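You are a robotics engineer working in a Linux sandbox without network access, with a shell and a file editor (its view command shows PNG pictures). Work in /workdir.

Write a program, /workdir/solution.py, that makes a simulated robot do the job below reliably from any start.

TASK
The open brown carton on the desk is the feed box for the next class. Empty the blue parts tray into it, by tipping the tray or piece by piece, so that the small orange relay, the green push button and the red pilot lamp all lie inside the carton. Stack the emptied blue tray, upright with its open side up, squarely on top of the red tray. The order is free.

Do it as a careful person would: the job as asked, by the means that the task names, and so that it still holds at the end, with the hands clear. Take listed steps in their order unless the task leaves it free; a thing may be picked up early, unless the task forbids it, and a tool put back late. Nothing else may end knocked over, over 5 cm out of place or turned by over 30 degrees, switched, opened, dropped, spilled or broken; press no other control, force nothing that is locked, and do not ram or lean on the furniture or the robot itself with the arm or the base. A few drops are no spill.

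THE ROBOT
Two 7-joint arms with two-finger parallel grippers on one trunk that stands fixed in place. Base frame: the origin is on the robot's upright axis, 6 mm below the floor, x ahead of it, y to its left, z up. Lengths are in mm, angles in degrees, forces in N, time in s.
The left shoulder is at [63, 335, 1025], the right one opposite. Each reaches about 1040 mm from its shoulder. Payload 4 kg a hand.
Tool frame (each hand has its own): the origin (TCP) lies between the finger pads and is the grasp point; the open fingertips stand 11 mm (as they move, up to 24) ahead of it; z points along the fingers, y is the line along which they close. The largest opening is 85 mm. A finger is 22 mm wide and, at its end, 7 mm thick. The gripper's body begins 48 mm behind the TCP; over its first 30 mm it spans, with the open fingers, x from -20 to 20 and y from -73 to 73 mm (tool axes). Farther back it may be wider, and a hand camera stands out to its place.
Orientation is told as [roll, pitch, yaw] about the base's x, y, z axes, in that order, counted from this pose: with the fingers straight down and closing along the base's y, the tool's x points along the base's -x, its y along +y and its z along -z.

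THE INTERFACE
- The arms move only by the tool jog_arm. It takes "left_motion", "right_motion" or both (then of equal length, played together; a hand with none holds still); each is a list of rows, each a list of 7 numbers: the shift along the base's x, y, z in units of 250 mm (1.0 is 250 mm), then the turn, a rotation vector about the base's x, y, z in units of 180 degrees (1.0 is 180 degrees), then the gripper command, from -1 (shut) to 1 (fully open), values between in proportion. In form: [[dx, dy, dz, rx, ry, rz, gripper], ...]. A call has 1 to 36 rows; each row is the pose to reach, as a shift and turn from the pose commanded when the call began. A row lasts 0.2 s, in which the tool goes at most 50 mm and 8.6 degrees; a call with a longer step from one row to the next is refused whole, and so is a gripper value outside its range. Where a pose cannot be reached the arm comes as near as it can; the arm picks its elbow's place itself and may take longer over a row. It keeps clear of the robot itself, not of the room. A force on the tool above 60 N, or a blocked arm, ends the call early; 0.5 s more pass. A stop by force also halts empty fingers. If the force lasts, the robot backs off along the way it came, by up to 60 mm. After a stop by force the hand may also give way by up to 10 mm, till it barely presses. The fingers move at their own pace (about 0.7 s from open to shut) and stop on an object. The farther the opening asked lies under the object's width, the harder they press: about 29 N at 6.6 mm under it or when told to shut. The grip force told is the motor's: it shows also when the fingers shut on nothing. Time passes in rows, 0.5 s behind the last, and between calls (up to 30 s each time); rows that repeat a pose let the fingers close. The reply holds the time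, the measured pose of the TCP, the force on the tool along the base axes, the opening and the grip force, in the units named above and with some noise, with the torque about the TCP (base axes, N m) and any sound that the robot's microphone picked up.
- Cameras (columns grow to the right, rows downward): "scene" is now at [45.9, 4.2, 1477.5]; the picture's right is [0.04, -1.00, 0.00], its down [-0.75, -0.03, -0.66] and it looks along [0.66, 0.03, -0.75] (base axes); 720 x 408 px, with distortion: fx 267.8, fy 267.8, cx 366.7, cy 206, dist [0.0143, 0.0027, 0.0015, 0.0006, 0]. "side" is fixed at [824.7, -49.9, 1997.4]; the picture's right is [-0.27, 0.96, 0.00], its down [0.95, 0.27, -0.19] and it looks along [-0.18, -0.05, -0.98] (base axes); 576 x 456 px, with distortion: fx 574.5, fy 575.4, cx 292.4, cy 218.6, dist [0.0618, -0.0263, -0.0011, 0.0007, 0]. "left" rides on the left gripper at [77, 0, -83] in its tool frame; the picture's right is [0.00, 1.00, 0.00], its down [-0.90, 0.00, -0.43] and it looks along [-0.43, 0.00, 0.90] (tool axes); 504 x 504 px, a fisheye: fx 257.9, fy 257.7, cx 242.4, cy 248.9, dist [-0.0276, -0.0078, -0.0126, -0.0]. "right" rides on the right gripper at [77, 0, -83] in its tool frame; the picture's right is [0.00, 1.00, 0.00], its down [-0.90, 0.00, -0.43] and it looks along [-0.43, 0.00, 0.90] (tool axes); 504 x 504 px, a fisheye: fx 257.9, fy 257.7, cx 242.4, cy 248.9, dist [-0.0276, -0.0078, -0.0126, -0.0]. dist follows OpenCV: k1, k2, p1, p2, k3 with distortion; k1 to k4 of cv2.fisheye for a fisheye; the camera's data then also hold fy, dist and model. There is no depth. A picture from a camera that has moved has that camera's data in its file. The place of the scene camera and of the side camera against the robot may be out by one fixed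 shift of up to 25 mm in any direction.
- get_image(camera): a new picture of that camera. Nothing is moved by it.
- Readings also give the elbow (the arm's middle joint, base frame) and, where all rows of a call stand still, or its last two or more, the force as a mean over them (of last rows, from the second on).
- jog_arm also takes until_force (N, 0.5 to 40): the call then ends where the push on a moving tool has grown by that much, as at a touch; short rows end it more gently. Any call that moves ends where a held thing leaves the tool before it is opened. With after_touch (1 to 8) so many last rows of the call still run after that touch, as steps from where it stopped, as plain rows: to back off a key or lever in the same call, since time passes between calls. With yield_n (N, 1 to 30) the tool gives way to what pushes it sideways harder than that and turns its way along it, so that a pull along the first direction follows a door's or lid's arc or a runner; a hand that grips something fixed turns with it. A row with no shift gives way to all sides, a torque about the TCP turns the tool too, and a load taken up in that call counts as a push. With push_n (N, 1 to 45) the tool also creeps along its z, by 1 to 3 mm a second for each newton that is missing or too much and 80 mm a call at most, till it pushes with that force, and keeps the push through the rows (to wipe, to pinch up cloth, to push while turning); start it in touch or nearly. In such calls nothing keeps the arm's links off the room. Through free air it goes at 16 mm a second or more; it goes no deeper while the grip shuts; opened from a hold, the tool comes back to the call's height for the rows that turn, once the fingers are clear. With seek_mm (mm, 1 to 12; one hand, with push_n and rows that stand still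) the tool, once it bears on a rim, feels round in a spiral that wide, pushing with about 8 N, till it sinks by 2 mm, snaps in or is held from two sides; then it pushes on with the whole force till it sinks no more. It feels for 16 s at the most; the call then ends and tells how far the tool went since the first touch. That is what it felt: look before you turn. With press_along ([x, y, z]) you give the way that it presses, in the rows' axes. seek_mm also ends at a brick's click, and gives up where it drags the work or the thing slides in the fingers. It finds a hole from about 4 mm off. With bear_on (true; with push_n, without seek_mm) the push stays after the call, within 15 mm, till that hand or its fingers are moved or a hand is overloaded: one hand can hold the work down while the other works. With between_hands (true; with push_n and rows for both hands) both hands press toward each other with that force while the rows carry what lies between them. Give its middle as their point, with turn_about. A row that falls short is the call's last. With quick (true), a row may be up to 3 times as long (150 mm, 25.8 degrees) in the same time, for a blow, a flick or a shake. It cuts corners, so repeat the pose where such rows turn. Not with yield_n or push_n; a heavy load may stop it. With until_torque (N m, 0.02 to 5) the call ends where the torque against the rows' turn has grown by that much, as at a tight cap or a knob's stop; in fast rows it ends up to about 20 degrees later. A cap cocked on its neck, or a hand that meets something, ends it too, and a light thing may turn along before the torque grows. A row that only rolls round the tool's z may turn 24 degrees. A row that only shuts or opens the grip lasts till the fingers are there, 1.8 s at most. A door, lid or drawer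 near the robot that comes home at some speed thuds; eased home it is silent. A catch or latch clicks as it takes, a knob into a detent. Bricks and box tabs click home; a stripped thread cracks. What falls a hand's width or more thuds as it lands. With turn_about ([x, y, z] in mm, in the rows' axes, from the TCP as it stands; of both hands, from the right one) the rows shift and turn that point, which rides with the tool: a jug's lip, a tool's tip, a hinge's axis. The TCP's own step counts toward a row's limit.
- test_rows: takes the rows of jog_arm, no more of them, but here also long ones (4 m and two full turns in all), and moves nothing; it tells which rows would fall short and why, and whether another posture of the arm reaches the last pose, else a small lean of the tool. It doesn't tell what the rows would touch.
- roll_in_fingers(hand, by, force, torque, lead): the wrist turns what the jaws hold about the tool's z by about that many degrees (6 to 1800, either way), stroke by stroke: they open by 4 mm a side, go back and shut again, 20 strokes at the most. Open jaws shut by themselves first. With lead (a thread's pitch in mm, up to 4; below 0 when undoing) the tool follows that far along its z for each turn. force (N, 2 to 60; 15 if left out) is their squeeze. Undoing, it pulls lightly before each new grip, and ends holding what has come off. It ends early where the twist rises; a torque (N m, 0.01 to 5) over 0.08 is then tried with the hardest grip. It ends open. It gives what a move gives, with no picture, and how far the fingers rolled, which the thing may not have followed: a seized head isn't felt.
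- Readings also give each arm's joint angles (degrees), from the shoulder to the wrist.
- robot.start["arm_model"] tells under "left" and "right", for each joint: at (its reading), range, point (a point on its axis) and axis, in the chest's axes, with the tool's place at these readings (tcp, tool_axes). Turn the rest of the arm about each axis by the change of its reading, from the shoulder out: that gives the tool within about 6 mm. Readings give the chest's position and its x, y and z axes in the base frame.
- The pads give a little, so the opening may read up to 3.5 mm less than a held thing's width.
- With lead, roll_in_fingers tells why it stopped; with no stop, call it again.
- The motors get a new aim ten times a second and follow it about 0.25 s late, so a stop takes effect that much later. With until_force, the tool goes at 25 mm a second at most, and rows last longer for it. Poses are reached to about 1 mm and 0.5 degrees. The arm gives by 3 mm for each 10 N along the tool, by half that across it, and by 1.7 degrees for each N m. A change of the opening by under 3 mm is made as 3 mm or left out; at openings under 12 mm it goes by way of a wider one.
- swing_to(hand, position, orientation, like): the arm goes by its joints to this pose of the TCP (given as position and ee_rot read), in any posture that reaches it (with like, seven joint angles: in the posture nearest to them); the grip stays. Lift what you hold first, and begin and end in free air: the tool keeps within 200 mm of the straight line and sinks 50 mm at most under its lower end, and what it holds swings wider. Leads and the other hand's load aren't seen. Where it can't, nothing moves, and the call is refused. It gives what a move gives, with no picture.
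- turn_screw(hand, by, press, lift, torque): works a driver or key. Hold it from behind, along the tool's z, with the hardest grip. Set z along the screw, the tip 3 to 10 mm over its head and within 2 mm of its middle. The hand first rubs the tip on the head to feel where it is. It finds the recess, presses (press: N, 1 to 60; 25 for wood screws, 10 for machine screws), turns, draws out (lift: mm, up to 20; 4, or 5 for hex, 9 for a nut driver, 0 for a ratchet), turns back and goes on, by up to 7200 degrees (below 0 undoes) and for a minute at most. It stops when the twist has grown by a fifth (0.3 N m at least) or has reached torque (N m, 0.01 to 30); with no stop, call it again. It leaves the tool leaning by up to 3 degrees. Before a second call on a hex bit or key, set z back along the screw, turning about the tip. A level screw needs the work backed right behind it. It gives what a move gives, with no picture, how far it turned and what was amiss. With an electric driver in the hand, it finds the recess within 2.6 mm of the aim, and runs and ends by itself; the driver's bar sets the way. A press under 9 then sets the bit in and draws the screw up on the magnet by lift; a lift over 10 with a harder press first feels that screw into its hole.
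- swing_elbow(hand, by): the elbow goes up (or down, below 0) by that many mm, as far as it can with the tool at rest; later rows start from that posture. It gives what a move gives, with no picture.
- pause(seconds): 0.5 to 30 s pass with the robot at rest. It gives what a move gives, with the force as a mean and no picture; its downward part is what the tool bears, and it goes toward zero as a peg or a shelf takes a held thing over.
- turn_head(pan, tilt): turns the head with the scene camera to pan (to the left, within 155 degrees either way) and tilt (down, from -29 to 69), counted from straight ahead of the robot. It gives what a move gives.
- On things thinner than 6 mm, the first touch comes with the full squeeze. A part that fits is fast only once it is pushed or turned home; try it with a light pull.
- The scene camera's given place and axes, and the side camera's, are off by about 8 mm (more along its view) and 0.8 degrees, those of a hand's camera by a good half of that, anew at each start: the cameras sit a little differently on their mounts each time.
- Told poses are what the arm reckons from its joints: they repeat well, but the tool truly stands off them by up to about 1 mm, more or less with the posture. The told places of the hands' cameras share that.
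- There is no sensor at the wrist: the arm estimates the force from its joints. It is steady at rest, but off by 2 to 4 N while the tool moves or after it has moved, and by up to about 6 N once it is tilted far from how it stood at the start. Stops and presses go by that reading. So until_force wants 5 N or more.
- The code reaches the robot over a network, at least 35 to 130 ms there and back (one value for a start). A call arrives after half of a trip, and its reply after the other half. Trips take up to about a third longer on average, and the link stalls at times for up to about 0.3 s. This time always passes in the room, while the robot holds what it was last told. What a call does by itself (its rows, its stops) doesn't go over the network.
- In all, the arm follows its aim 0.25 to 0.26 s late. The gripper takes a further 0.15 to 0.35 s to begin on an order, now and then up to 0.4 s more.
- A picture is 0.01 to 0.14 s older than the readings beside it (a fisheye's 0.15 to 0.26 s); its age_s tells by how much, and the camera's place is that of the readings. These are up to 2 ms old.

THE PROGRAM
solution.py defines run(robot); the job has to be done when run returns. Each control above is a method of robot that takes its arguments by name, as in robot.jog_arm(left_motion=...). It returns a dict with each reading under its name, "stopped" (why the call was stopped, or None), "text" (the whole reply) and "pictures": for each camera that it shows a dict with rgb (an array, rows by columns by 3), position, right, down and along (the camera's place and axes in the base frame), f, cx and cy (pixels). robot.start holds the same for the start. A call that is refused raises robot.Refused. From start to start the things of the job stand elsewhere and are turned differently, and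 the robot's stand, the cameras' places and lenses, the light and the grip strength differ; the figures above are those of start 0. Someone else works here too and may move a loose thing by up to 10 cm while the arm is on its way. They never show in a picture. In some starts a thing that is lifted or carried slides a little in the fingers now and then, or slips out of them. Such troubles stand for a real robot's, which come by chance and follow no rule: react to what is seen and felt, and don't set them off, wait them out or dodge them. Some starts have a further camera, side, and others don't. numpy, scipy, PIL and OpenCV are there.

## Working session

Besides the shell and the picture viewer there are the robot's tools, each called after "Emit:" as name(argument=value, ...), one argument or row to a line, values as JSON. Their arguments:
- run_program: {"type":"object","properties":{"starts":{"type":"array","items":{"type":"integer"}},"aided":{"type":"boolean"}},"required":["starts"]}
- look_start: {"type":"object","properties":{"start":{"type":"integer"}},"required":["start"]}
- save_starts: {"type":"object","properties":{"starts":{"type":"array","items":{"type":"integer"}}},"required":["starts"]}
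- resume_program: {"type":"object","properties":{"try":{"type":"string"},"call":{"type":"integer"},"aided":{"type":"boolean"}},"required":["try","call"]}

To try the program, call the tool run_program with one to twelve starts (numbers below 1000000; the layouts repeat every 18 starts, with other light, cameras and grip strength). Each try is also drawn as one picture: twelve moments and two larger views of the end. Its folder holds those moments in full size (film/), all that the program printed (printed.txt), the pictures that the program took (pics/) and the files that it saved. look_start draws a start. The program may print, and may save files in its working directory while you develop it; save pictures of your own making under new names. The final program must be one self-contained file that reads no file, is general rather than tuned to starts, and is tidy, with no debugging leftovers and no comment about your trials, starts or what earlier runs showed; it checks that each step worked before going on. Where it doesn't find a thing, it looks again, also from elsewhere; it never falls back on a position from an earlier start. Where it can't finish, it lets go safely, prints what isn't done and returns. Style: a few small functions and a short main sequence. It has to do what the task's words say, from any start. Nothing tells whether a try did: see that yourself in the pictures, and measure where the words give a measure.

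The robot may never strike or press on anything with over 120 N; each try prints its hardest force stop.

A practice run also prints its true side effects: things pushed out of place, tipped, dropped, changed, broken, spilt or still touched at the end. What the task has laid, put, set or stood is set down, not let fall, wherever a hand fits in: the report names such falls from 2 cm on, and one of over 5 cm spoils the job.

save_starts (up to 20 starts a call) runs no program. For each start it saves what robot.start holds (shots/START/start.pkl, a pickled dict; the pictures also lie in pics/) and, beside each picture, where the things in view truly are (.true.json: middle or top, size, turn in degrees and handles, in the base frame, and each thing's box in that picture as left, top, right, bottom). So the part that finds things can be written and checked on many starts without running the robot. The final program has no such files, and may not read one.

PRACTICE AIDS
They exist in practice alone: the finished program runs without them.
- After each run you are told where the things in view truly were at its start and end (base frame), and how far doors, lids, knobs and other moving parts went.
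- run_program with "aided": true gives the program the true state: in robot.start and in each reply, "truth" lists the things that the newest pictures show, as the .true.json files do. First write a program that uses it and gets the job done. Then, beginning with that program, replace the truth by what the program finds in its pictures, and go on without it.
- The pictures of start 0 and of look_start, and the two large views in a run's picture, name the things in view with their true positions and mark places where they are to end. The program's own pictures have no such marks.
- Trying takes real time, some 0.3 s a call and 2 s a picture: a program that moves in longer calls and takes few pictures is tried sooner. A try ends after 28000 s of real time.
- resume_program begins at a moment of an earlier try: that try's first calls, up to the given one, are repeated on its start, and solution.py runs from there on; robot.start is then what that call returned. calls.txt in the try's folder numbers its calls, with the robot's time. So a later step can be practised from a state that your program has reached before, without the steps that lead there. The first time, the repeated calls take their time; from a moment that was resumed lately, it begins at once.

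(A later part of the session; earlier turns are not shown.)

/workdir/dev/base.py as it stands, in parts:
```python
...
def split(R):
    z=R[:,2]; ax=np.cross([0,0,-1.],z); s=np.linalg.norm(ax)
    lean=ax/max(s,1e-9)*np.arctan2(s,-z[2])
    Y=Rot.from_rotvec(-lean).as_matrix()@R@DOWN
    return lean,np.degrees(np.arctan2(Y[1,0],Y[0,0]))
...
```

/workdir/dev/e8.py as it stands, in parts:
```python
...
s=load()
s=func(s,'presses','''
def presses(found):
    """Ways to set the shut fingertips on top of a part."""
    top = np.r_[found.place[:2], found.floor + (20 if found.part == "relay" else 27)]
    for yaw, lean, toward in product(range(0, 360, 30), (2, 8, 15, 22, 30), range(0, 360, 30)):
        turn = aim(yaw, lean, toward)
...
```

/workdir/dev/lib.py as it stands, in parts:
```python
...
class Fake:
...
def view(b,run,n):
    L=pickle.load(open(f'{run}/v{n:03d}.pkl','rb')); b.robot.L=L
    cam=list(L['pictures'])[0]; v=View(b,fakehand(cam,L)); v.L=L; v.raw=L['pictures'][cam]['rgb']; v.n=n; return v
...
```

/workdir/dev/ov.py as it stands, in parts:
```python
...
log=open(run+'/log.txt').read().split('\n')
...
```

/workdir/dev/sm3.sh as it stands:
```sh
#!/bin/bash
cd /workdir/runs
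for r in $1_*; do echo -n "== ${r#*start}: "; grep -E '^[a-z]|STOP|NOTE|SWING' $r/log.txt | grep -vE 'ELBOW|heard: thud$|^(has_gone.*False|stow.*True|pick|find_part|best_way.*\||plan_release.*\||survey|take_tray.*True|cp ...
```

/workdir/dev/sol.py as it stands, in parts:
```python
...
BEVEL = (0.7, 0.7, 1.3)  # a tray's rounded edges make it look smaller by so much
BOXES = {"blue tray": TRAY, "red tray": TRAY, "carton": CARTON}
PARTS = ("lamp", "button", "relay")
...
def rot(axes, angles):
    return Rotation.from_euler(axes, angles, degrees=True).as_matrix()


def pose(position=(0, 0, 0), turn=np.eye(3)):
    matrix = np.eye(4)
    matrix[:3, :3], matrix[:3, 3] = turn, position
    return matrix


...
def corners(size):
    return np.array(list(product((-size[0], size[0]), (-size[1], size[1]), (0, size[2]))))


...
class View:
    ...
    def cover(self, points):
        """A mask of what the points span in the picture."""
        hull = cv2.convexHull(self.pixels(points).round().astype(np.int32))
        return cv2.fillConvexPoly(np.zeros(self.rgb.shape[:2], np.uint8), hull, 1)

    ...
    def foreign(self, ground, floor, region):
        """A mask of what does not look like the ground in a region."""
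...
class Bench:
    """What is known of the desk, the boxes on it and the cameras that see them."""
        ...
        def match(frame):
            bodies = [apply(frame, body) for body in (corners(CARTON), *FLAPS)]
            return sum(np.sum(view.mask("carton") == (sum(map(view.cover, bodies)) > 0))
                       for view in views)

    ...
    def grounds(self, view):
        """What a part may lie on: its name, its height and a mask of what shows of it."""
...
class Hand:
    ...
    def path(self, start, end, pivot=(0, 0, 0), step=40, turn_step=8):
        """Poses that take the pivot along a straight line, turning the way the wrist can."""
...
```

Emit:
run_program(
  starts=[1008,1009,1010,1011,1012,1013,1014,1015,1016,1017,1018,1019],
)

```text
start 1008: the program ran to its end; ended at 336 s after 171 calls; force stops 0; side effects: none; picture: runs/022_start1008/film.png
truly, at the start (base frame, mm): relay middle [744.0, 101.0, 826.0], turned -6.0 degrees; open carton middle [704.0, -119.0, 909.0], turned 92.0 degrees; spare button middle [752.0, 189.0, 836.0], turned -6.0 degrees; pilot lamp middle [759.0, 258.0, 839.0], turned -6.0 degrees; parts tray middle [752.0, 189.0, 846.0], turned 84.0 degrees; parts tray middle [707.0, -448.0, 846.0], turned -178.0 degrees
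truly, at the end (base frame, mm): relay middle [690.0, -131.0, 826.0], turned 94.0 degrees; open carton middle [704.0, -122.0, 909.0], turned 92.0 degrees; spare button middle [676.0, -193.0, 836.0], turned 4.0 degrees; pilot lamp middle [706.0, -92.0, 839.0], turned 127.0 degrees; parts tray middle [708.0, -447.0, 916.0], turned 2.0 degrees; parts tray middle [707.0, -448.0, 846.0], turned -178.0 degrees; second clamp meter jaw trigger middle [750.0, 446.0, 828.0], turned to -0.0 degrees (shut 0.0, open 28.0); clamp meter second range knob middle [803.0, 465.0, 856.0], turned to 0.0 degrees (shut 0.0, open 150.0)
truly, parts that move: second clamp meter jaw trigger turns from 0 (shut) to 28 (open) degrees: -0 at the start, -0 to -0 on the way, -0 at the end; clamp meter second range knob turns from 0 (shut) to 150 (open) degrees: 0 at the start, 0 to 0 on the way, 0 at the end; second logic module first input switch turns from -7 (shut) to 7 (open) degrees: -7 at the start, -7 to -7 on the way, -7 at the end; second power console voltage knob turns from 0 (shut) to 228 (open) degrees: -0 at the start, -0 to -0 on the way, -0 at the end; second logic module second input switch turns from -7 (shut) to 7 (open) degrees: -7 at the start, -7 to -7 on the way, -7 at the end; second signal generator power switch turns from -7 (shut) to 7 (open) degrees: -7 at the start, -7 to -7 on the way, -7 at the end; second logic module gate knob turns from 0 (shut) to 100 (open) degrees: -0 at the start, -0 to -0 on the way, -0 at the end; second power console start button slides from 0 (shut) to 3 (open) mm: -0 at the start, -0 to -0 on the way, -0 at the end
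Done: the three parts are in the carton and the blue tray is stacked on the red one

start 1009: the program ran to its end; ended at 303 s after 158 calls; force stops 0; side effects: none; picture: runs/022_start1009/film.png
truly, at the start (base frame, mm): relay middle [687.0, 116.0, 819.0], turned -6.0 degrees; open carton middle [689.0, -63.0, 902.0], turned -17.0 degrees; spare button middle [697.0, 204.0, 829.0], turned -6.0 degrees; pilot lamp middle [704.0, 273.0, 832.0], turned -6.0 degrees; parts tray middle [697.0, 204.0, 839.0], turned 84.0 degrees; parts tray middle [614.0, -449.0, 839.0], turned 91.0 degrees
truly, at the end (base frame, mm): relay middle [675.0, -39.0, 819.0], turned -24.0 degrees; open carton middle [689.0, -63.0, 902.0], turned -17.0 degrees; spare button middle [714.0, -44.0, 829.0], turned 168.0 degrees; pilot lamp middle [749.0, -51.0, 832.0], turned 113.0 degrees; parts tray middle [616.0, -452.0, 909.0], turned 91.0 degrees; parts tray middle [614.0, -449.0, 839.0], turned 91.0 degrees; second clamp meter jaw trigger middle [697.0, 461.0, 821.0], turned to -0.0 degrees (shut 0.0, open 28.0); clamp meter second range knob middle [751.0, 480.0, 849.0], turned to 0.0 degrees (shut 0.0, open 150.0); clamp meter middle [749.0, 480.0, 821.0], turned 84.0 degrees
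truly, parts that move: second clamp meter jaw trigger turns from 0 (shut) to 28 (open) degrees: -0 at the start, -0 to -0 on the way, -0 at the end; clamp meter second range knob turns from 0 (shut) to 150 (open) degrees: 0 at the start, 0 to 0 on the way, 0 at the end; second power console voltage knob turns from 0 (shut) to 228 (open) degrees: -0 at the start, -0 to -0 on the way, -0 at the end; second desk left drawer slides from 0 (shut) to 320 (open) mm: 0 at the start, 0 to 0 on the way, 0 at the end; second logic module gate knob turns from 0 (shut) to 100 (open) degrees: -0 at the start, -0 to -0 on the way, -0 at the end; second logic module second input switch turns from -7 (shut) to 7 (open) degrees: -7 at the start, -7 to -7 on the way, -7 at the end; second logic module first input switch turns from -7 (shut) to 7 (open) degrees: -7 at the start, -7 to -7 on the way, -7 at the end; second resistance box hundreds knob turns from 0 (shut) to 270 (open) degrees: 270 at the start, 270 to 270 on the way, 270 at the end
Done: the three parts are in the carton and the blue tray is stacked on the red one

start 1010: the program ran to its end; ended at 396 s after 227 calls; force stops 0; side effects: none; picture: runs/022_start1010/film.png
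truly, at the start (base frame, mm): relay middle [656.0, 266.0, 819.0], turned 5.0 degrees; open carton middle [695.0, 40.0, 902.0], turned -110.0 degrees; spare button middle [648.0, 354.0, 829.0], turned 5.0 degrees; pilot lamp middle [642.0, 424.0, 831.0], turned 5.0 degrees; parts tray middle [648.0, 354.0, 839.0], turned 95.0 degrees; parts tray middle [714.0, -318.0, 839.0], turned -22.0 degrees
truly, at the end (base frame, mm): relay middle [719.0, -15.0, 819.0], turned -139.0 degrees; open carton middle [695.0, 40.0, 902.0], turned -110.0 degrees; spare button middle [760.0, 65.0, 829.0], turned 47.0 degrees; pilot lamp middle [743.0, 24.0, 831.0], turned 84.0 degrees; parts tray middle [715.0, -319.0, 909.0], turned -22.0 degrees; parts tray middle [714.0, -318.0, 839.0], turned -22.0 degrees; second clamp meter jaw trigger middle [598.0, 606.0, 821.0], turned to -0.0 degrees (shut 0.0, open 28.0); clamp meter second range knob middle [647.0, 635.0, 848.0], turned to 0.0 degrees (shut 0.0, open 150.0); clamp meter middle [645.0, 635.0, 821.0], turned 95.0 degrees; second signal generator waveform knob middle [888.0, 585.0, 1224.0], turned to -0.0 degrees (shut 0.0, open 100.0); second power console emergency stop button middle [827.0, 602.0, 884.0], slid to 0.0 (shut 0.0, open 8.0); second signal generator power switch middle [901.0, 491.0, 1224.0], turned to -7.0 degrees (shut -7.0, open 7.0)
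truly, parts that move: second clamp meter jaw trigger turns from 0 (shut) to 28 (open) degrees: -0 at the start, -0 to -0 on the way, -0 at the end; clamp meter second range knob turns from 0 (shut) to 150 (open) degrees: 0 at the start, 0 to 0 on the way, 0 at the end; second signal generator waveform knob turns from 0 (shut) to 100 (open) degrees: -0 at the start, -0 to -0 on the way, -0 at the end; second power console emergency stop button slides from 0 (shut) to 8 (open) mm: 0 at the start, 0 to 0 on the way, 0 at the end; second signal generator power switch turns from -7 (shut) to 7 (open) degrees: -7 at the start, -7 to -7 on the way, -7 at the end; second power console voltage knob turns from 0 (shut) to 228 (open) degrees: -0 at the start, -0 to -0 on the way, -0 at the end; second power console start button slides from 0 (shut) to 3 (open) mm: -0 at the start, -0 to -0 on the way, -0 at the end; second logic module first input switch turns from -7 (shut) to 7 (open) degrees: -7 at the start, -7 to -7 on the way, -7 at the end
Done: the three parts are in the carton and the blue tray is stacked on the red one

start 1011: the program ran to its end; ended at 417 s after 224 calls; force stops 0; side effects: none; picture: runs/022_start1011/film.png
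truly, at the start (base frame, mm): relay middle [764.0, -55.0, 816.0], turned -7.0 degrees; open carton middle [761.0, -250.0, 899.0], turned -24.0 degrees; spare button middle [774.0, 32.0, 826.0], turned -7.0 degrees; pilot lamp middle [783.0, 102.0, 828.0], turned -7.0 degrees; parts tray middle [774.0, 32.0, 836.0], turned 83.0 degrees; parts tray middle [676.0, -548.0, 836.0], turned -31.0 degrees
truly, at the end (base frame, mm): relay middle [829.0, -219.0, 823.0], turned -75.0 degrees; open carton middle [761.0, -250.0, 899.0], turned -24.0 degrees; spare button middle [721.0, -247.0, 823.0], turned 59.0 degrees; pilot lamp middle [750.0, -304.0, 818.0], turned 89.0 degrees; parts tray middle [677.0, -548.0, 906.0], turned -31.0 degrees; parts tray middle [676.0, -548.0, 836.0], turned -31.0 degrees
truly, parts that move: second clamp meter jaw trigger turns from 0 (shut) to 28 (open) degrees: -0 at the start, -0 to -0 on the way, -0 at the end; clamp meter second range knob turns from 0 (shut) to 150 (open) degrees: 0 at the start, 0 to 0 on the way, 0 at the end; second power console voltage knob turns from 0 (shut) to 228 (open) degrees: -0 at the start, -0 to -0 on the way, -0 at the end; second logic module gate knob turns from 0 (shut) to 100 (open) degrees: -0 at the start, -0 to -0 on the way, -0 at the end; second logic module second input switch turns from -7 (shut) to 7 (open) degrees: -7 at the start, -7 to -7 on the way, -7 at the end; second resistance box hundreds knob turns from 0 (shut) to 270 (open) degrees: 270 at the start, 270 to 270 on the way, 270 at the end; second logic module first input switch turns from -7 (shut) to 7 (open) degrees: -7 at the start, -7 to -7 on the way, -7 at the end; second desk left drawer slides from 0 (shut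) to 320 (open) mm: 0 at the start, 0 to 0 on the way, 0 at the end
Done: the three parts are in the carton and the blue tray is stacked on the red one

start 1012: the program ran to its end; ended at 284 s after 153 calls; force stops 0; side effects: none; picture: runs/022_start1012/film.png
truly, at the start (base frame, mm): relay middle [754.0, 149.0, 829.0], turned -6.0 degrees; open carton middle [752.0, -64.0, 912.0], turned 0.0 degrees; spare button middle [763.0, 237.0, 839.0], turned -6.0 degrees; pilot lamp middle [771.0, 306.0, 842.0], turned -6.0 degrees; parts tray middle [763.0, 237.0, 849.0], turned 84.0 degrees; parts tray middle [669.0, -465.0, 849.0], turned 84.0 degrees
truly, at the end (base frame, mm): relay middle [727.0, -59.0, 829.0], turned -171.0 degrees; open carton middle [753.0, -64.0, 912.0], turned 0.0 degrees; spare button middle [762.0, -24.0, 839.0], turned 56.0 degrees; pilot lamp middle [834.0, -76.0, 832.0], turned -81.0 degrees; parts tray middle [669.0, -464.0, 919.0], turned 84.0 degrees; parts tray middle [669.0, -465.0, 849.0], turned 84.0 degrees; second clamp meter jaw trigger middle [763.0, 494.0, 831.0], turned to -0.0 degrees (shut 0.0, open 28.0); clamp meter second range knob middle [817.0, 512.0, 859.0], turned to 0.0 degrees (shut 0.0, open 150.0)
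truly, parts that move: second clamp meter jaw trigger turns from 0 (shut) to 28 (open) degrees: -0 at the start, -0 to -0 on the way, -0 at the end; clamp meter second range knob turns from 0 (shut) to 150 (open) degrees: 0 at the start, 0 to 0 on the way, 0 at the end; second power console voltage knob turns from 0 (shut) to 228 (open) degrees: -0 at the start, -0 to -0 on the way, -0 at the end; second logic module second input switch turns from -7 (shut) to 7 (open) degrees: -7 at the start, -7 to -7 on the way, -7 at the end; second logic module gate knob turns from 0 (shut) to 100 (open) degrees: -0 at the start, -0 to -0 on the way, -0 at the end; second logic module first input switch turns from -7 (shut) to 7 (open) degrees: -7 at the start, -7 to -7 on the way, -7 at the end; second power console start button slides from 0 (shut) to 3 (open) mm: -0 at the start, -0 to -0 on the way, -0 at the end; second signal generator power switch turns from -7 (shut) to 7 (open) degrees: -7 at the start, -7 to -7 on the way, -7 at the end
Done: the three parts are in the carton and the blue tray is stacked on the red one

start 1013: the program ran to its end; ended at 312 s after 171 calls; force stops 0; side effects: none; picture: runs/022_start1013/film.png
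truly, at the start (base frame, mm): relay middle [768.0, 141.0, 830.0], turned -1.0 degrees; open carton middle [666.0, -37.0, 913.0], turned 96.0 degrees; spare button middle [770.0, 229.0, 841.0], turned -1.0 degrees; pilot lamp middle [772.0, 299.0, 843.0], turned -1.0 degrees; parts tray middle [770.0, 229.0, 851.0], turned 89.0 degrees; parts tray middle [666.0, -426.0, 851.0], turned 72.0 degrees
truly, at the end (base frame, mm): relay middle [621.0, 35.0, 830.0], turned 104.0 degrees; open carton middle [666.0, -37.0, 913.0], turned 96.0 degrees; spare button middle [668.0, -17.0, 841.0], turned -124.0 degrees; pilot lamp middle [640.0, -50.0, 843.0], turned 138.0 degrees; parts tray middle [667.0, -424.0, 921.0], turned 72.0 degrees; parts tray middle [666.0, -426.0, 851.0], turned 72.0 degrees; second clamp meter jaw trigger middle [748.0, 485.0, 833.0], turned to -0.0 degrees (shut 0.0, open 28.0); clamp meter second range knob middle [800.0, 508.0, 860.0], turned to 0.0 degrees (shut 0.0, open 150.0)
truly, parts that move: second clamp meter jaw trigger turns from 0 (shut) to 28 (open) degrees: -0 at the start, -0 to -0 on the way, -0 at the end; clamp meter second range knob turns from 0 (shut) to 150 (open) degrees: 0 at the start, 0 to 0 on the way, 0 at the end; second power console voltage knob turns from 0 (shut) to 228 (open) degrees: -0 at the start, -0 to -0 on the way, -0 at the end; second logic module second input switch turns from -7 (shut) to 7 (open) degrees: -7 at the start, -7 to -7 on the way, -7 at the end; second logic module gate knob turns from 0 (shut) to 100 (open) degrees: -0 at the start, -0 to -0 on the way, -0 at the end; second logic module first input switch turns from -7 (shut) to 7 (open) degrees: -7 at the start, -7 to -7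 on the way, -7 at the end; second signal generator power switch turns from -7 (shut) to 7 (open) degrees: -7 at the start, -7 to -7 on the way, -7 at the end; second power console start button slides from 0 (shut) to 3 (open) mm: -0 at the start, -0 to -0 on the way, -0 at the end
Done: the three parts are in the carton and the blue tray is stacked on the red one

start 1014: the program ran to its end; ended at 294 s after 153 calls; force stops 0; side effects: none; picture: runs/022_start1014/film.png
truly, at the start (base frame, mm): relay middle [620.0, 240.0, 832.0], turned 6.0 degrees; open carton middle [620.0, -24.0, 915.0], turned 6.0 degrees; spare button middle [611.0, 327.0, 842.0], turned 6.0 degrees; pilot lamp middle [604.0, 397.0, 845.0], turned 6.0 degrees; parts tray middle [611.0, 327.0, 852.0], turned 96.0 degrees; parts tray middle [680.0, -325.0, 852.0], turned 129.0 degrees
truly, at the end (base frame, mm): relay middle [588.0, -4.0, 832.0], turned -173.0 degrees; open carton middle [620.0, -24.0, 915.0], turned 6.0 degrees; spare button middle [656.0, 40.0, 842.0], turned -81.0 degrees; pilot lamp middle [670.0, -77.0, 835.0], turned -107.0 degrees; parts tray middle [680.0, -325.0, 922.0], turned 128.0 degrees; parts tray middle [680.0, -325.0, 852.0], turned 129.0 degrees; clamp meter second range knob middle [606.0, 608.0, 862.0], turned to 0.0 degrees (shut 0.0, open 150.0); second clamp meter jaw trigger middle [558.0, 579.0, 834.0], turned to -0.0 degrees (shut 0.0, open 28.0); clamp meter middle [604.0, 608.0, 834.0], turned 96.0 degrees; second power console emergency stop button middle [822.0, 645.0, 897.0], slid to 0.0 (shut 0.0, open 8.0); second signal generator waveform knob middle [884.0, 629.0, 1237.0], turned to -0.0 degrees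 (shut 0.0, open 100.0); second signal generator power switch middle [898.0, 535.0, 1238.0], turned to -7.0 degrees (shut -7.0, open 7.0); second power console stop button middle [855.0, 583.0, 897.0], slid to -0.0 (shut 0.0, open 3.0); second power console start button middle [860.0, 526.0, 897.0], slid to -0.0 (shut 0.0, open 3.0)
truly, parts that move: clamp meter second range knob turns from 0 (shut) to 150 (open) degrees: 0 at the start, 0 to 0 on the way, 0 at the end; second clamp meter jaw trigger turns from 0 (shut) to 28 (open) degrees: -0 at the start, -0 to -0 on the way, -0 at the end; second power console emergency stop button slides from 0 (shut) to 8 (open) mm: 0 at the start, 0 to 0 on the way, 0 at the end; second signal generator waveform knob turns from 0 (shut) to 100 (open) degrees: -0 at the start, -0 to -0 on the way, -0 at the end; second signal generator power switch turns from -7 (shut) to 7 (open) degrees: -7 at the start, -7 to -7 on the way, -7 at the end; second power console stop button slides from 0 (shut) to 3 (open) mm: -0 at the start, -0 to -0 on the way, -0 at the end; second power console start button slides from 0 (shut) to 3 (open) mm: -0 at the start, -0 to -0 on the way, -0 at the end; second power console voltage knob turns from 0 (shut) to 228 (open) degrees: -0 at the start, -0 to -0 on the way, -0 at the end
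Done: the three parts are in the carton and the blue tray is stacked on the red one

start 1015: the program ran to its end; ended at 296 s after 152 calls; force stops 0; side effects: none; picture: runs/022_start1015/film.png
truly, at the start (base frame, mm): relay middle [644.0, 224.0, 824.0], turned 4.0 degrees; open carton middle [707.0, -33.0, 907.0], turned 14.0 degrees; spare button middle [638.0, 312.0, 834.0], turned 4.0 degrees; pilot lamp middle [633.0, 382.0, 836.0], turned 4.0 degrees; parts tray middle [638.0, 312.0, 844.0], turned 94.0 degrees; parts tray middle [730.0, -375.0, 844.0], turned 129.0 degrees
truly, at the end (base frame, mm): relay middle [787.0, -1.0, 824.0], turned -171.0 degrees; open carton middle [708.0, -33.0, 907.0], turned 14.0 degrees; spare button middle [656.0, -58.0, 834.0], turned -100.0 degrees; pilot lamp middle [741.0, 4.0, 827.0], turned -77.0 degrees; parts tray middle [729.0, -375.0, 914.0], turned 129.0 degrees; parts tray middle [730.0, -375.0, 844.0], turned 129.0 degrees; clamp meter second range knob middle [642.0, 593.0, 853.0], turned to 0.0 degrees (shut 0.0, open 150.0); second clamp meter jaw trigger middle [593.0, 566.0, 826.0], turned to -0.0 degrees (shut 0.0, open 28.0); clamp meter middle [640.0, 593.0, 826.0], turned 94.0 degrees
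truly, parts that move: clamp meter second range knob turns from 0 (shut) to 150 (open) degrees: 0 at the start, 0 to 0 on the way, 0 at the end; second clamp meter jaw trigger turns from 0 (shut) to 28 (open) degrees: -0 at the start, -0 to -0 on the way, -0 at the end; second power console voltage knob turns from 0 (shut) to 228 (open) degrees: -0 at the start, -0 to -0 on the way, -0 at the end; second desk left drawer slides from 0 (shut) to 320 (open) mm: 0 at the start, 0 to 0 on the way, 0 at the end; second logic module gate knob turns from 0 (shut) to 100 (open) degrees: -0 at the start, -0 to -0 on the way, -0 at the end; second logic module second input switch turns from -7 (shut) to 7 (open) degrees: -7 at the start, -7 to -7 on the way, -7 at the end; second resistance box hundreds knob turns from 0 (shut) to 270 (open) degrees: 270 at the start, 270 to 270 on the way, 270 at the end; second power console direct voltage knob turns from 0 (shut) to 240 (open) degrees: 0 at the start, 0 to 0 on the way, 0 at the end
Done: the three parts are in the carton and the blue tray is stacked on the red one

start 1016: the program ran to its end; ended at 326 s after 183 calls; force stops 0; side effects: none; picture: runs/022_start1016/film.png
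truly, at the start (base frame, mm): relay middle [719.0, 159.0, 831.0], turned 4.0 degrees; open carton middle [730.0, -54.0, 914.0], turned 6.0 degrees; spare button middle [712.0, 247.0, 841.0], turned 4.0 degrees; pilot lamp middle [707.0, 317.0, 844.0], turned 4.0 degrees; parts tray middle [712.0, 247.0, 851.0], turned 94.0 degrees; parts tray middle [693.0, -304.0, 851.0], turned 97.0 degrees
truly, at the end (base frame, mm): relay middle [747.0, -20.0, 831.0], turned -146.0 degrees; open carton middle [730.0, -54.0, 914.0], turned 6.0 degrees; spare button middle [716.0, -63.0, 841.0], turned 60.0 degrees; pilot lamp middle [808.0, -37.0, 834.0], turned -109.0 degrees; parts tray middle [692.0, -303.0, 921.0], turned 98.0 degrees; parts tray middle [693.0, -304.0, 851.0], turned 97.0 degrees; second clamp meter jaw trigger middle [667.0, 500.0, 833.0], turned to -0.0 degrees (shut 0.0, open 28.0); clamp meter second range knob middle [716.0, 528.0, 861.0], turned to 0.0 degrees (shut 0.0, open 150.0); clamp meter middle [714.0, 528.0, 833.0], turned 94.0 degrees
truly, parts that move: second clamp meter jaw trigger turns from 0 (shut) to 28 (open) degrees: -0 at the start, -0 to -0 on the way, -0 at the end; clamp meter second range knob turns from 0 (shut) to 150 (open) degrees: 0 at the start, 0 to 0 on the way, 0 at the end; second power console voltage knob turns from 0 (shut) to 228 (open) degrees: -0 at the start, -0 to -0 on the way, -0 at the end; second logic module gate knob turns from 0 (shut) to 100 (open) degrees: -0 at the start, -0 to -0 on the way, -0 at the end; second logic module second input switch turns from -7 (shut) to 7 (open) degrees: -7 at the start, -7 to -7 on the way, -7 at the end; second logic module first input switch turns from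 -7 (shut) to 7 (open) degrees: -7 at the start, -7 to -7 on the way, -7 at the end; second desk left drawer slides from 0 (shut) to 320 (open) mm: 0 at the start, 0 to 0 on the way, 0 at the end; second resistance box hundreds knob turns from 0 (shut) to 270 (open) degrees: 270 at the start, 270 to 270 on the way, 270 at the end
Done: the three parts are in the carton and the blue tray is stacked on the red one

start 1017: the program ran to its end; ended at 340 s after 186 calls; force stops 0; side effects: none; picture: runs/022_start1017/film.png
truly, at the start (base frame, mm): relay middle [745.0, 195.0, 820.0], turned -4.0 degrees; open carton middle [691.0, -33.0, 903.0], turned -96.0 degrees; spare button middle [751.0, 283.0, 830.0], turned -4.0 degrees; pilot lamp middle [756.0, 353.0, 833.0], turned -4.0 degrees; parts tray middle [751.0, 283.0, 840.0], turned 86.0 degrees; parts tray middle [705.0, -425.0, 840.0], turned -109.0 degrees
truly, at the end (base frame, mm): relay middle [669.0, -96.0, 820.0], turned 106.0 degrees; open carton middle [692.0, -33.0, 903.0], turned -96.0 degrees; spare button middle [752.0, -5.0, 830.0], turned 86.0 degrees; pilot lamp middle [742.0, -100.0, 823.0], turned -177.0 degrees; parts tray middle [705.0, -424.0, 910.0], turned 71.0 degrees; parts tray middle [705.0, -425.0, 840.0], turned -109.0 degrees; second clamp meter jaw trigger middle [740.0, 540.0, 822.0], turned to -0.0 degrees (shut 0.0, open 28.0); clamp meter second range knob middle [793.0, 561.0, 850.0], turned to 0.0 degrees (shut 0.0, open 150.0)
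truly, parts that move: second clamp meter jaw trigger turns from 0 (shut) to 28 (open) degrees: -0 at the start, -0 to -0 on the way, -0 at the end; clamp meter second range knob turns from 0 (shut) to 150 (open) degrees: 0 at the start, 0 to 0 on the way, 0 at the end; second power console voltage knob turns from 0 (shut) to 228 (open) degrees: -0 at the start, -0 to -0 on the way, -0 at the end; second logic module first input switch turns from -7 (shut) to 7 (open) degrees: -7 at the start, -7 to -7 on the way, -7 at the end; second power console start button slides from 0 (shut) to 3 (open) mm: -0 at the start, -0 to -0 on the way, -0 at the end; second logic module second input switch turns from -7 (shut) to 7 (open) degrees: -7 at the start, -7 to -7 on the way, -7 at the end; second signal generator power switch turns from -7 (shut) to 7 (open) degrees: -7 at the start, -7 to -7 on the way, -7 at the end; second logic module gate knob turns from 0 (shut) to 100 (open) degrees: -0 at the start, -0 to -0 on the way, -0 at the end
Done: the three parts are in the carton and the blue tray is stacked on the red one

start 1018: the program ran to its end; ended at 292 s after 150 calls; force stops 0; side effects: none; picture: runs/022_start1018/film.png
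truly, at the start (base frame, mm): relay middle [700.0, 94.0, 815.0], turned 5.0 degrees; open carton middle [646.0, -103.0, 898.0], turned 2.0 degrees; spare button middle [693.0, 182.0, 825.0], turned 5.0 degrees; pilot lamp middle [687.0, 251.0, 828.0], turned 5.0 degrees; parts tray middle [693.0, 182.0, 835.0], turned 95.0 degrees; parts tray middle [727.0, -352.0, 835.0], turned -178.0 degrees
truly, at the end (base frame, mm): relay middle [665.0, -79.0, 815.0], turned 178.0 degrees; open carton middle [646.0, -103.0, 898.0], turned 2.0 degrees; spare button middle [573.0, -86.0, 819.0], turned -26.0 degrees; pilot lamp middle [721.0, -79.0, 818.0], turned -112.0 degrees; parts tray middle [728.0, -350.0, 905.0], turned 3.0 degrees; parts tray middle [727.0, -352.0, 835.0], turned -178.0 degrees; clamp meter second range knob middle [693.0, 463.0, 845.0], turned to 0.0 degrees (shut 0.0, open 150.0); second clamp meter jaw trigger middle [644.0, 434.0, 817.0], turned to -0.0 degrees (shut 0.0, open 28.0); clamp meter middle [691.0, 463.0, 817.0], turned 95.0 degrees; second signal generator waveform knob middle [919.0, 590.0, 1220.0], turned to -0.0 degrees (shut 0.0, open 100.0)
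truly, parts that move: clamp meter second range knob turns from 0 (shut) to 150 (open) degrees: 0 at the start, 0 to 0 on the way, 0 at the end; second clamp meter jaw trigger turns from 0 (shut) to 28 (open) degrees: -0 at the start, -0 to -0 on the way, -0 at the end; second signal generator waveform knob turns from 0 (shut) to 100 (open) degrees: -0 at the start, -0 to -0 on the way, -0 at the end; second power console voltage knob turns from 0 (shut) to 228 (open) degrees: -0 at the start, -0 to -0 on the way, -0 at the end; second logic module gate knob turns from 0 (shut) to 100 (open) degrees: -0 at the start, -0 to -0 on the way, -0 at the end; second logic module second input switch turns from -7 (shut) to 7 (open) degrees: -7 at the start, -7 to -7 on the way, -7 at the end; second resistance box hundreds knob turns from 0 (shut) to 270 (open) degrees: 270 at the start, 270 to 270 on the way, 270 at the end; second logic module first input switch turns from -7 (shut) to 7 (open) degrees: -7 at the start, -7 to -7 on the way, -7 at the end
Done: the three parts are in the carton and the blue tray is stacked on the red one

start 1019: the program ran to its end; ended at 303 s after 170 calls; force stops 0; side effects: none; picture: runs/022_start1019/film.png
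truly, at the start (base frame, mm): relay middle [671.0, 212.0, 824.0], turned 6.0 degrees; open carton middle [692.0, 23.0, 907.0], turned 3.0 degrees; spare button middle [662.0, 300.0, 834.0], turned 6.0 degrees; pilot lamp middle [655.0, 370.0, 837.0], turned 6.0 degrees; parts tray middle [662.0, 300.0, 844.0], turned 96.0 degrees; parts tray middle [746.0, -298.0, 844.0], turned 34.0 degrees
truly, at the end (base frame, mm): relay middle [664.0, 41.0, 824.0], turned 4.0 degrees; open carton middle [693.0, 22.0, 907.0], turned 3.0 degrees; spare button middle [783.0, -17.0, 831.0], turned 172.0 degrees; pilot lamp middle [720.0, 77.0, 827.0], turned 92.0 degrees; parts tray middle [745.0, -297.0, 914.0], turned 34.0 degrees; parts tray middle [746.0, -298.0, 844.0], turned 34.0 degrees; clamp meter second range knob middle [657.0, 581.0, 854.0], turned to 0.0 degrees (shut 0.0, open 150.0); second clamp meter jaw trigger middle [609.0, 552.0, 826.0], turned to -0.0 degrees (shut 0.0, open 28.0); clamp meter middle [655.0, 581.0, 826.0], turned 96.0 degrees
truly, parts that move: clamp meter second range knob turns from 0 (shut) to 150 (open) degrees: 0 at the start, 0 to 0 on the way, 0 at the end; second clamp meter jaw trigger turns from 0 (shut) to 28 (open) degrees: -0 at the start, -0 to -0 on the way, -0 at the end; second power console voltage knob turns from 0 (shut) to 228 (open) degrees: -0 at the start, -0 to -0 on the way, -0 at the end; second logic module gate knob turns from 0 (shut) to 100 (open) degrees: -0 at the start, -0 to -0 on the way, -0 at the end; second logic module second input switch turns from -7 (shut) to 7 (open) degrees: -7 at the start, -7 to -7 on the way, -7 at the end; second logic module first input switch turns from -7 (shut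) to 7 (open) degrees: -7 at the start, -7 to -7 on the way, -7 at the end; second desk left drawer slides from 0 (shut) to 320 (open) mm: 0 at the start, 0 to 0 on the way, 0 at the end; second resistance box hundreds knob turns from 0 (shut) to 270 (open) degrees: 270 at the start, 270 to 270 on the way, 270 at the end
Done: the three parts are in the carton and the blue tray is stacked on the red one
```

```bash
cd /workdir/dev; ./sm3.sh 022 | cut -c1-900; grep -n "stow/" ../runs/022_start1008/log.txt | cut -c1-140
```

```text
== 1008:  #61 L pick/withdraw [713, 207, 1073] o 0 SLIP;set_on_red;
== 1009: set_on_red;
== 1010: has_gone;has_gone;has_gone;drag;set_on_red;
== 1011:  #63 L pick/withdraw [754, 35, 963] o 0 SLIP;best_way -> None;best_way -> None;drag; #160 R pass_tray_on/carry [688, 49, 972] o 0 SLIP; #176 R pass_tray_on/carry [685, 51, 1049] o 0 SLIP;set_on_red;
== 1012: set_on_red;
== 1013: set_on_red;
== 1014: set_on_red;
== 1015: set_on_red;
== 1016: has_gone;set_on_red;
== 1017:  #3 L SWING [480, 560, 1129] o 85;set_on_red;
== 1018: set_on_red;
== 1019: set_on_red;
37:   #41 t106 L stow/feel [674.9, -77.8, 1000.1] o 27.9 q [33, 54, -4, 31, 5, 79, 144]
41:   #47 t113 L stow/grip [693.3, -87.8, 928.4] o 49.9 q [33, 59, -2, 35, 4, 70, 144]
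81:   #82 t190 L stow/feel [674.9, -95.4, 1000.1] o 26.8 q [25, 54, -12, 34, -7, 74, 149]
85:   #88 t197 L stow/grip [683.8, -125.7, 930.7] o 49.9 q [26, 61, -12, 33, -6, 69, 149]
110:   #110 t244 L stow/feel [679.4, -106.4, 999.9] o 29.9 q [19, 56, -7, 40, -33, 70, 149]
114:   #116 t251 L stow/grip [679.7, -152.1, 945.5] o 49.9 q [23, 61, -4, 38, -35, 66, 149]
```

```bash
cd /workdir/runs; grep -n -B1 "has_gone.*True" 022_start1010/log.txt 022_start1016/log.txt | cut -c1-150; grep -n "^find_part\|^drag\|^pick" 022_start1010/log.txt 022_start1016/log.txt | cut -c1-170;  sed -n '36,46p;108,120p' 022_start1008/log.txt | cut -c1-150
```

```text
022_start1010/log.txt-54-  look [v28 v29] 0.95 b(650.0 354.0 802.1|-0.0 0.0 95.2) 231/0.95/0.00 c(696.8 40.1 802.1|0.0 -0.0 -109.8) 187/0.98/0.01 r(71
022_start1010/log.txt:55:has_gone S(button blue tray [649.1 355.1] [28. 31.] 2) -> True 0s
--
022_start1010/log.txt-96-  look [v50 v51] 1.40 b(649.0 353.6 802.1|0.0 0.0 94.8) 154/0.95/0.00 c(695.6 40.4 802.1|-0.0 0.0 -109.7) 252/0.92/0.04 r(714
022_start1010/log.txt:97:has_gone S(button blue tray [596.3 284.8] [34. 30.] 86) -> True 0s
--
022_start1010/log.txt-111-  look [v58 v59] 1.77 b(649.0 354.0 802.1|0.0 0.0 94.6) 134/0.93/0.00 c(695.1 40.7 802.1|0.0 0.0 -110.2) 250/0.95/0.01 r(714
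022_start1010/log.txt:112:has_gone S(button blue tray [595.9 286. ] [31. 33.] 6) -> True 0s
--
022_start1016/log.txt-54-  look [v28 v29] 1.61 b(713.3 245.8 815.7|-0.0 0.0 94.3) 307/0.92/0.00 c(731.0 -54.0 815.7|0.0 0.0 6.4) 133/0.98/0.00 r(693.3
022_start1016/log.txt:55:has_gone S(button blue tray [712.9 246.8] [29. 32.] 5) -> True 0s
022_start1010/log.txt:22:find_part -> S(lamp blue tray [642.6 424.4] [33. 33.] 55) 1s
022_start1010/log.txt:34:pick S(lamp blue tray [642.6 424.4] [33. 33.] 55) left (642.6 424.4 847.1|0.0 0.0 84.8) 53.49 -> True 1s
022_start1010/log.txt:47:find_part -> S(button blue tray [649.1 355.1] [28. 31.] 2) 0s
022_start1010/log.txt:57:pick S(button blue tray [649.1 355.1] [28. 31.] 2) left (649.1 355.1 831.1|0.0 0.0 92.5) 48.39 -> False 1s
022_start1010/log.txt:62:find_part -> S(relay blue tray [657.4 265. ] [32. 39.] 6) 1s
022_start1010/log.txt:74:pick S(relay blue tray [657.4 265. ] [32. 39.] 6) left (658.6 265.1 833.0|-6.0 0.0 -84.4) 52.38 -> True 1s
022_start1010/log.txt:89:find_part -> S(button blue tray [596.3 284.8] [34. 30.] 86) 1s
022_start1010/log.txt:99:pick S(button blue tray [596.3 284.8] [34. 30.] 86) left (599.1 288.1 837.4|12.0 -9.0 175.8) 53.71 -> False 1s
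022_start1010/log.txt:104:find_part -> S(button blue tray [595.9 286. ] [31. 33.] 6) 1s
022_start1010/log.txt:114:pick S(button blue tray [595.9 286. ] [31. 33.] 6) left (598.0 289.8 837.4|12.0 -9.0 -173.5) 53.28 -> False 1s
022_start1010/log.txt:119:find_part -> S(button blue tray [595.8 285.1] [30. 33.] 6) 1s
022_start1010/log.txt:133:drag S(button blue tray [595.8 285.1] [30. 33.] 6) left (596.9 284.5 857.1|1.0 1.7 -180.0) 0 -> None 1s
022_start1010/log.txt:138:find_part -> S(button blue tray [647.5 306.1] [31. 28.] 88) 1s
022_start1010/log.txt:150:pick S(button blue tray [647.5 306.1] [31. 28.] 88) left (647.5 306.1 831.1|0.0 0.0 87.8) 48.44 -> True 1s
022_start1010/log.txt:168:find_part -> None 1s
022_start1010/log.txt:169:find_part [] -> None 0s
022_start1010/log.txt:220:find_part [] -> None 0s
022_start1016/log.txt:22:find_part -> S(lamp blue tray [708.  316.4] [33. 33.] 89) 1s
022_start1016/log.txt:34:pick S(lamp blue tray [708.  316.4] [33. 33.] 89) left (708.0 316.4 860.7|0.0 0.0 119.0) 53.03 -> True 1s
022_start1016/log.txt:47:find_part -> S(button blue tray [712.9 246.8] [29. 32.] 5) 0s
022_start1016/log.txt:57:pick S(button blue tray [712.9 246.8] [29. 32.] 5) left (712.9 246.8 844.7|0.0 0.0 95.0) 48.83 -> False 1s
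022_start1016/log.txt:62:find_part -> S(relay blue tray [719.3 157.5] [32. 39.] 4) 1s
022_start1016/log.txt:74:pick S(relay blue tray [719.3 157.5] [32. 39.] 4) left (719.3 157.5 844.7|0.0 0.0 93.7) 51.82 -> True 1s
022_start1016/log.txt:90:find_part -> S(button blue tray [741.7 314.1] [30. 28.] 88) 1s
022_start1016/log.txt:102:pick S(button blue tray [741.7 314.1] [30. 28.] 88) left (741.6 310.9 849.9|-12.0 0.0 178.3) 50.32 -> True 1s
022_start1016/log.txt:119:find_part -> None 1s
022_start1016/log.txt:120:find_part [] -> None 0s
022_start1016/log.txt:170:find_part [] -> None 0s
  look [v18 v19] 1.84 b(752.7 189.4 810.0|-0.0 -0.0 84.5) 282/0.93/0.00 c(705.1 -119.5 810.0|-0.0 -0.0 91.5) 226/0.99/0.00 r(707.6 -449.1 810.0|0.0 -0
   #41 t106 L stow/feel [674.9, -77.8, 1000.1] o 27.9 q [33, 54, -4, 31, 5, 79, 144]
  look [v20 v21] 1.18 b(752.4 189.2 810.0|-0.0 0.0 84.2) 368/0.87/0.00 c(704.5 -119.3 810.0|-0.0 -0.0 91.6) 230/0.97/0.00 r(707.5 -449.4 810.0|0.0 -0.
   #44 t111 L lower/feel [693.3, -87.8, 928.3] o 27.9 q [33, 59, -2, 35, 4, 70, 144]
  look [v22 v23] 0.95 b(752.4 189.2 810.0|-0.0 0.0 84.2) 236/0.72/0.00 c(704.5 -119.9 810.0|-0.0 -0.0 91.7) 172/0.94/0.00 r(707.5 -449.4 810.0|0.0 -0.
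   #47 t113 L stow/grip [693.3, -87.8, 928.4] o 49.9 q [33, 59, -2, 35, 4, 70, 144]
   #48 t115 L move_part/stow [655.4, -67.8, 1074.9] o 49.9 q [34, 51, -3, 24, 4, 89, 144]
stow left -> True 1s
   #49 t120 L look_down/gaze [709.7, 197.8, 1074.7] o 84.7 q [24, 36, 27, 56, -19, 71, 10]
   #50 t122 L ELBOW [709.5, 198.5, 1075.3] o 84.7 q [18, 35, 13, 56, -10, 70, 5] NOTE left hand out of reach, approached as far as the arm can: row 1
  look [v24 v25] 0.90 b(752.4 188.8 810.0|0.0 -0.0 84.4) 174/0.99/0.00 c(705.0 -120.3 810.0|-0.0 0.0 91.6) 207/1.00/0.00 r(707.3 -449.5 810.0|0.0 -0.0
   #107 t238 L ELBOW [677.1, -43.2, 1074.6] o 29.9 q [14, 50, -6, 37, -33, 80, 148] NOTE left hand out of reach, approached as far as the arm can: row
  look [v52 v53] 4.06 b(755.8 189.0 810.0|-0.0 0.0 84.0) 169/0.96/0.00 c(704.7 -120.3 810.0|0.0 0.0 91.6) 212/0.99/0.00 r(707.5 -449.4 810.0|0.0 -0.0 
   #110 t244 L stow/feel [679.4, -106.4, 999.9] o 29.9 q [19, 56, -7, 40, -33, 70, 149]
  look [v54 v55] 1.35 b(756.3 189.7 810.0|0.0 0.0 84.0) 173/0.98/0.00 c(704.6 -119.0 810.0|0.0 0.0 91.7) 200/0.98/0.00 r(707.5 -449.6 810.0|0.0 -0.0 2
   #113 t248 L lower/feel [679.5, -151.6, 945.6] o 29.9 q [23, 61, -5, 39, -35, 66, 150]
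  look [v56 v57] 1.44 b(756.3 189.7 810.0|0.0 0.0 84.0) 255/0.94/0.00 c(704.5 -120.4 810.0|0.0 0.0 91.6) 196/0.94/0.00 r(707.1 -449.5 810.0|-0.0 -0.0 
   #116 t251 L stow/grip [679.7, -152.1, 945.5] o 49.9 q [23, 61, -4, 38, -35, 66, 149]
   #117 t253 L move_part/stow [676.6, -44.1, 1075.2] o 49.9 q [14, 50, -6, 37, -33, 80, 148]
stow left -> True 1s
   #118 t259 L look_down/gaze [713.0, 199.0, 1074.8] o 84.7 q [28, 38, 36, 55, -26, 73, 14]
   #119 t260 L ELBOW [713.3, 198.7, 1075.2] o 84.7 q [23, 37, 26, 55, -18, 72, 10] NOTE left hand out of reach, approached as far as the arm can: row 
  look [v58 v59] 2.69 b(756.0 188.7 810.0|0.0 -0.0 84.3) 189/0.98/0.00 c(704.7 -122.9 810.0|-0.0 0.0 91.7) 189/0.99/0.00 r(707.1 -449.5 810.0|-0.0 -0.
   #122 t262 L look_down/gaze [706.4, 121.9, 1074.2] o 84.7 q [28, 39, 24, 51, -18, 73, 9]
```

```bash
cd /workdir/dev; cat ovp.py; python ovp.py 022_start1010 4 596,285,824 47 49 51 59
```

```text
# part overlay: ovp.py rundir cols x,y,z n...
import sys
pt=sys.argv.pop(3)
from ov import *
ims=[]; W=int(os.environ.get('W',360)); p=np.array(eval(pt),float)
for n in map(int,sys.argv[3:]):
    state(n); v=view(b,run,n)
    c=v.pixels(p)[0]; rad=float(os.environ.get('R',80))*v.focal/v.distance(p); k=W/(2*rad)
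    M=np.array([[k,0,W/2-k*c[0]],[0,k,W/2-k*c[1]]]); im=cv2.warpAffine(v.raw,M,(W,W),flags=cv2.INTER_CUBIC)
    T=lambda q:(np.c_[q,np.ones(len(q))]@M.T).round().astype(np.int32)
    for g,fl,reg in b.grounds(v):
        for ct in contours(reg): cv2.polylines(im,[T(ct)],True,(255,255,255),1)
        for ct in contours(v.foreign(g,fl,reg)):
            cv2.polylines(im,[T(ct)],True,(255,0,255),1); a,pl=v.measure(ct,fl+18)
            if a>100 and norm((pl-p)[:2])<100: print(n,g,round(a),pl.round(),[(x,len(y)) for x,y in v.parts_in(ct,fl+18)])
    for s in b.sightings(v): cv2.polylines(im,[T(v.pixels(s.outline))],True,(0,255,0),1); print('   ',s.part,s.ground,s.place.round(),np.round(s.sizes),round(s.angle))
    cv2.putText(im,str(n),(5,22),0,0.7,(255,255,0),2); ims.append(im)
sheet(ims,cols)
47 blue tray 903 [596. 286. 824.] [('button', 80)]
    button blue tray [596. 285. 824.] [34. 30.] 86
49 blue tray 829 [589. 283. 824.] [('button', 79)]
49 desk 222 [513. 269. 820.] []
    button blue tray [587. 284. 824.] [34. 33.] 8
51 blue tray 1655 [589. 281. 824.] [('button', 239)]
59 blue tray 1382 [591. 283. 824.] [('button', 319)]
```

View /workdir/pics/e1.png

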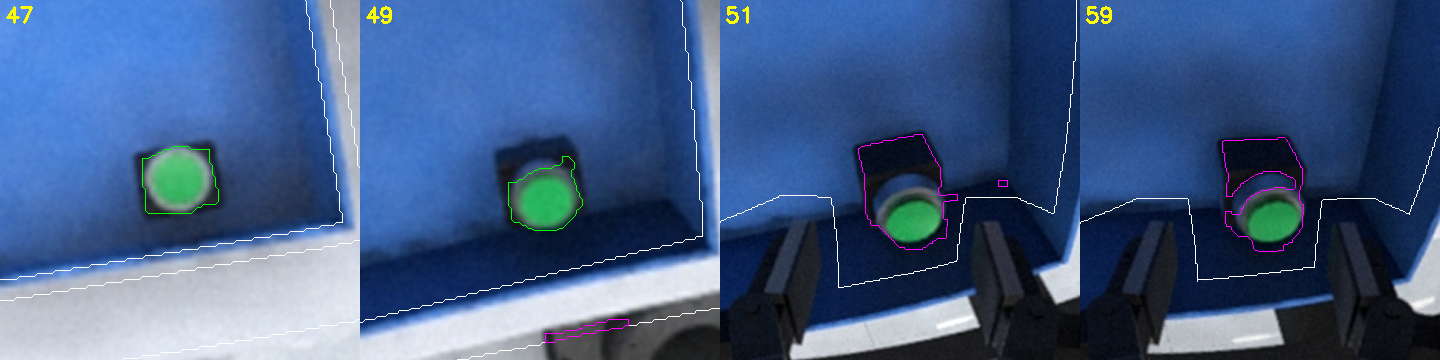

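```bash
cd /workdir/dev; cat ov.py | head -30; cat > hg.py <<'E'
import re
from lib import *
def P(s):
    a=[float(x) for x in s.replace('|',' ').split()]; return pose(a[:3],rot('xyz',a[3:]))
rows=[]
for f in sorted(glob.glob('/workdir/runs/01[5-9]_*/log.txt')+glob.glob('/workdir/runs/02[1-9]_*/log.txt')):
    run=os.path.dirname(f)
    if run.endswith(('019_start146','019_start117')): continue
    b=Bench(Fake())
    for l in open(f):
        ps=re.findall(r'\(([-\d. ]+\|[-\d. ]+)\)',l)
        if l.startswith('  mounts'): b.mounts.update(zip(b.mounts,map(P,ps)))
        elif l.startswith('  console'): b.console=P(ps[0]); b.desk=b.console[2,3]
        elif l.startswith('  look'):
            b.boxes=dict(zip(('blue tray','carton','red tray'),map(P,ps))); vs=re.findall(r'v(\d+)',l)
        elif l.startswith('has_gone'):
            m=re.match(r'has_gone S\((\w+) ([a-z ]+) \[([^\]]*)\].*-> (\w+)',l)
            if not os.path.exists(f'{run}/v{int(vs[-1]):03d}.pkl'): continue
            v=view(b,run,int(vs[-1])); xy=[float(x) for x in m[3].split()]
            for g,fl,reg in b.grounds(v):
                if g==m[2]:
                    F=v.foreign(g,fl,reg); out=[]
                    for size,dz in (((5,5,5),0),((8,8,16),-8),((7,7,20),-12)):
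                        spot=v.cover(np.r_[xy,fl+18+dz]+corners(size))>0; out+=[reg[spot].mean(),F[spot].mean()]
                    rows.append((round(out[1],2),os.path.basename(run),v.n,m[1],g,m[4],np.round(out,2).tolist()))
print(len(rows))
for r in sorted(rows):
    if min(r[-1][1::2])<0.7: print(*r[1:])
E
python hg.py
```

```text
# overlay outlines for logged looks:  ov.py rundir cols n...
from lib import *
import re
run='/workdir/runs/'+sys.argv[1]; cols=int(sys.argv[2]); b=Bench(Fake())
log=open(run+'/log.txt').read().split('\n')
def P(t): x=list(map(float,re.split('[ |]',t))); return pose(x[:3],rot('xyz',x[3:]))
def state(n):
    for l in log:
        if l.startswith('  mounts'): b.mounts.update(zip(b.mounts,map(P,re.findall(r'\(([^)]*)\)',l))))
        if l.startswith('  console'): b.console=P(re.findall(r'\(([^)]*)\)',l)[0])
        if l.startswith('  look'):
            for k,t in re.findall(r' ([bcr])\(([^)]*)\)',l): b.boxes[{x[0]:x for x in BOXES}[k]]=P(t)
            b.desk=b.boxes['carton'][2,3]
            ids=list(map(int,re.findall(r'v(\d+)',l)))
            if ids and max(ids)>=n: return
if __name__=='__main__':
  ims=[]
  for n in map(int,sys.argv[3:]):
    state(n); v=view(b,run,n); im=v.raw.copy()
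    if not os.environ.get('RAW'):
      for name in BOXES:
        for _,r in b.outlines(name,[v]):
            e=misfit(name,b.boxes[name],[(v,r)])
            for p,x in zip(v.pixels(apply(v.frame,r*100)),e): cv2.circle(im,p.round().astype(int),1,(0,255,0) if abs(x)<2 else (255,0,255) if x>0 else (255,255,0),-1)
    if v.camera=='scene': im=im[:,108:612].copy()
    cv2.putText(im,str(n),(5,22),0,0.7,(255,255,0),2); ims.append(im[:420])
  sheet(ims,cols,scale=float(os.environ.get('S',1)))
229
016_start19 75 button blue tray True [1.0, 0.0, 1.0, 0.0, 1.0, 0.0]
018_start100 29 button blue tray True [1.0, 0.0, 1.0, 0.0, 1.0, 0.0]
018_start103 29 button blue tray True [1.0, 0.0, 1.0, 0.0, 1.0, 0.0]
019_start116 29 button blue tray True [1.0, 0.0, 1.0, 0.0, 1.0, 0.0]
022_start1010 29 button blue tray True [1.0, 0.0, 1.0, 0.0, 1.0, 0.0]
022_start1016 29 button blue tray True [1.0, 0.0, 1.0, 0.0, 1.0, 0.0]
022_start1010 59 button blue tray True [1.0, 0.33, 1.0, 0.65, 1.0, 0.66]
022_start1010 51 button blue tray True [1.0, 0.34, 1.0, 0.66, 1.0, 0.66]
015_start24 71 lamp desk False [0.56, 0.49, 0.54, 0.31, 0.5, 0.33]
018_start103 51 button blue tray False [1.0, 0.66, 1.0, 0.58, 1.0, 0.53]
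018_start101 29 button blue tray False [1.0, 0.68, 1.0, 0.76, 1.0, 0.74]
019_start200 29 button blue tray False [1.0, 0.68, 1.0, 0.77, 1.0, 0.74]
022_start1016 51 button blue tray False [1.0, 0.68, 1.0, 0.6, 1.0, 0.57]
022_start1017 29 button blue tray False [1.0, 0.69, 1.0, 0.77, 1.0, 0.74]
018_start100 51 button blue tray False [1.0, 0.71, 1.0, 0.63, 1.0, 0.63]
022_start1010 67 button blue tray False [1.0, 0.88, 1.0, 0.68, 1.0, 0.67]
015_start24 51 button blue tray False [1.0, 0.93, 1.0, 0.65, 1.0, 0.58]
```

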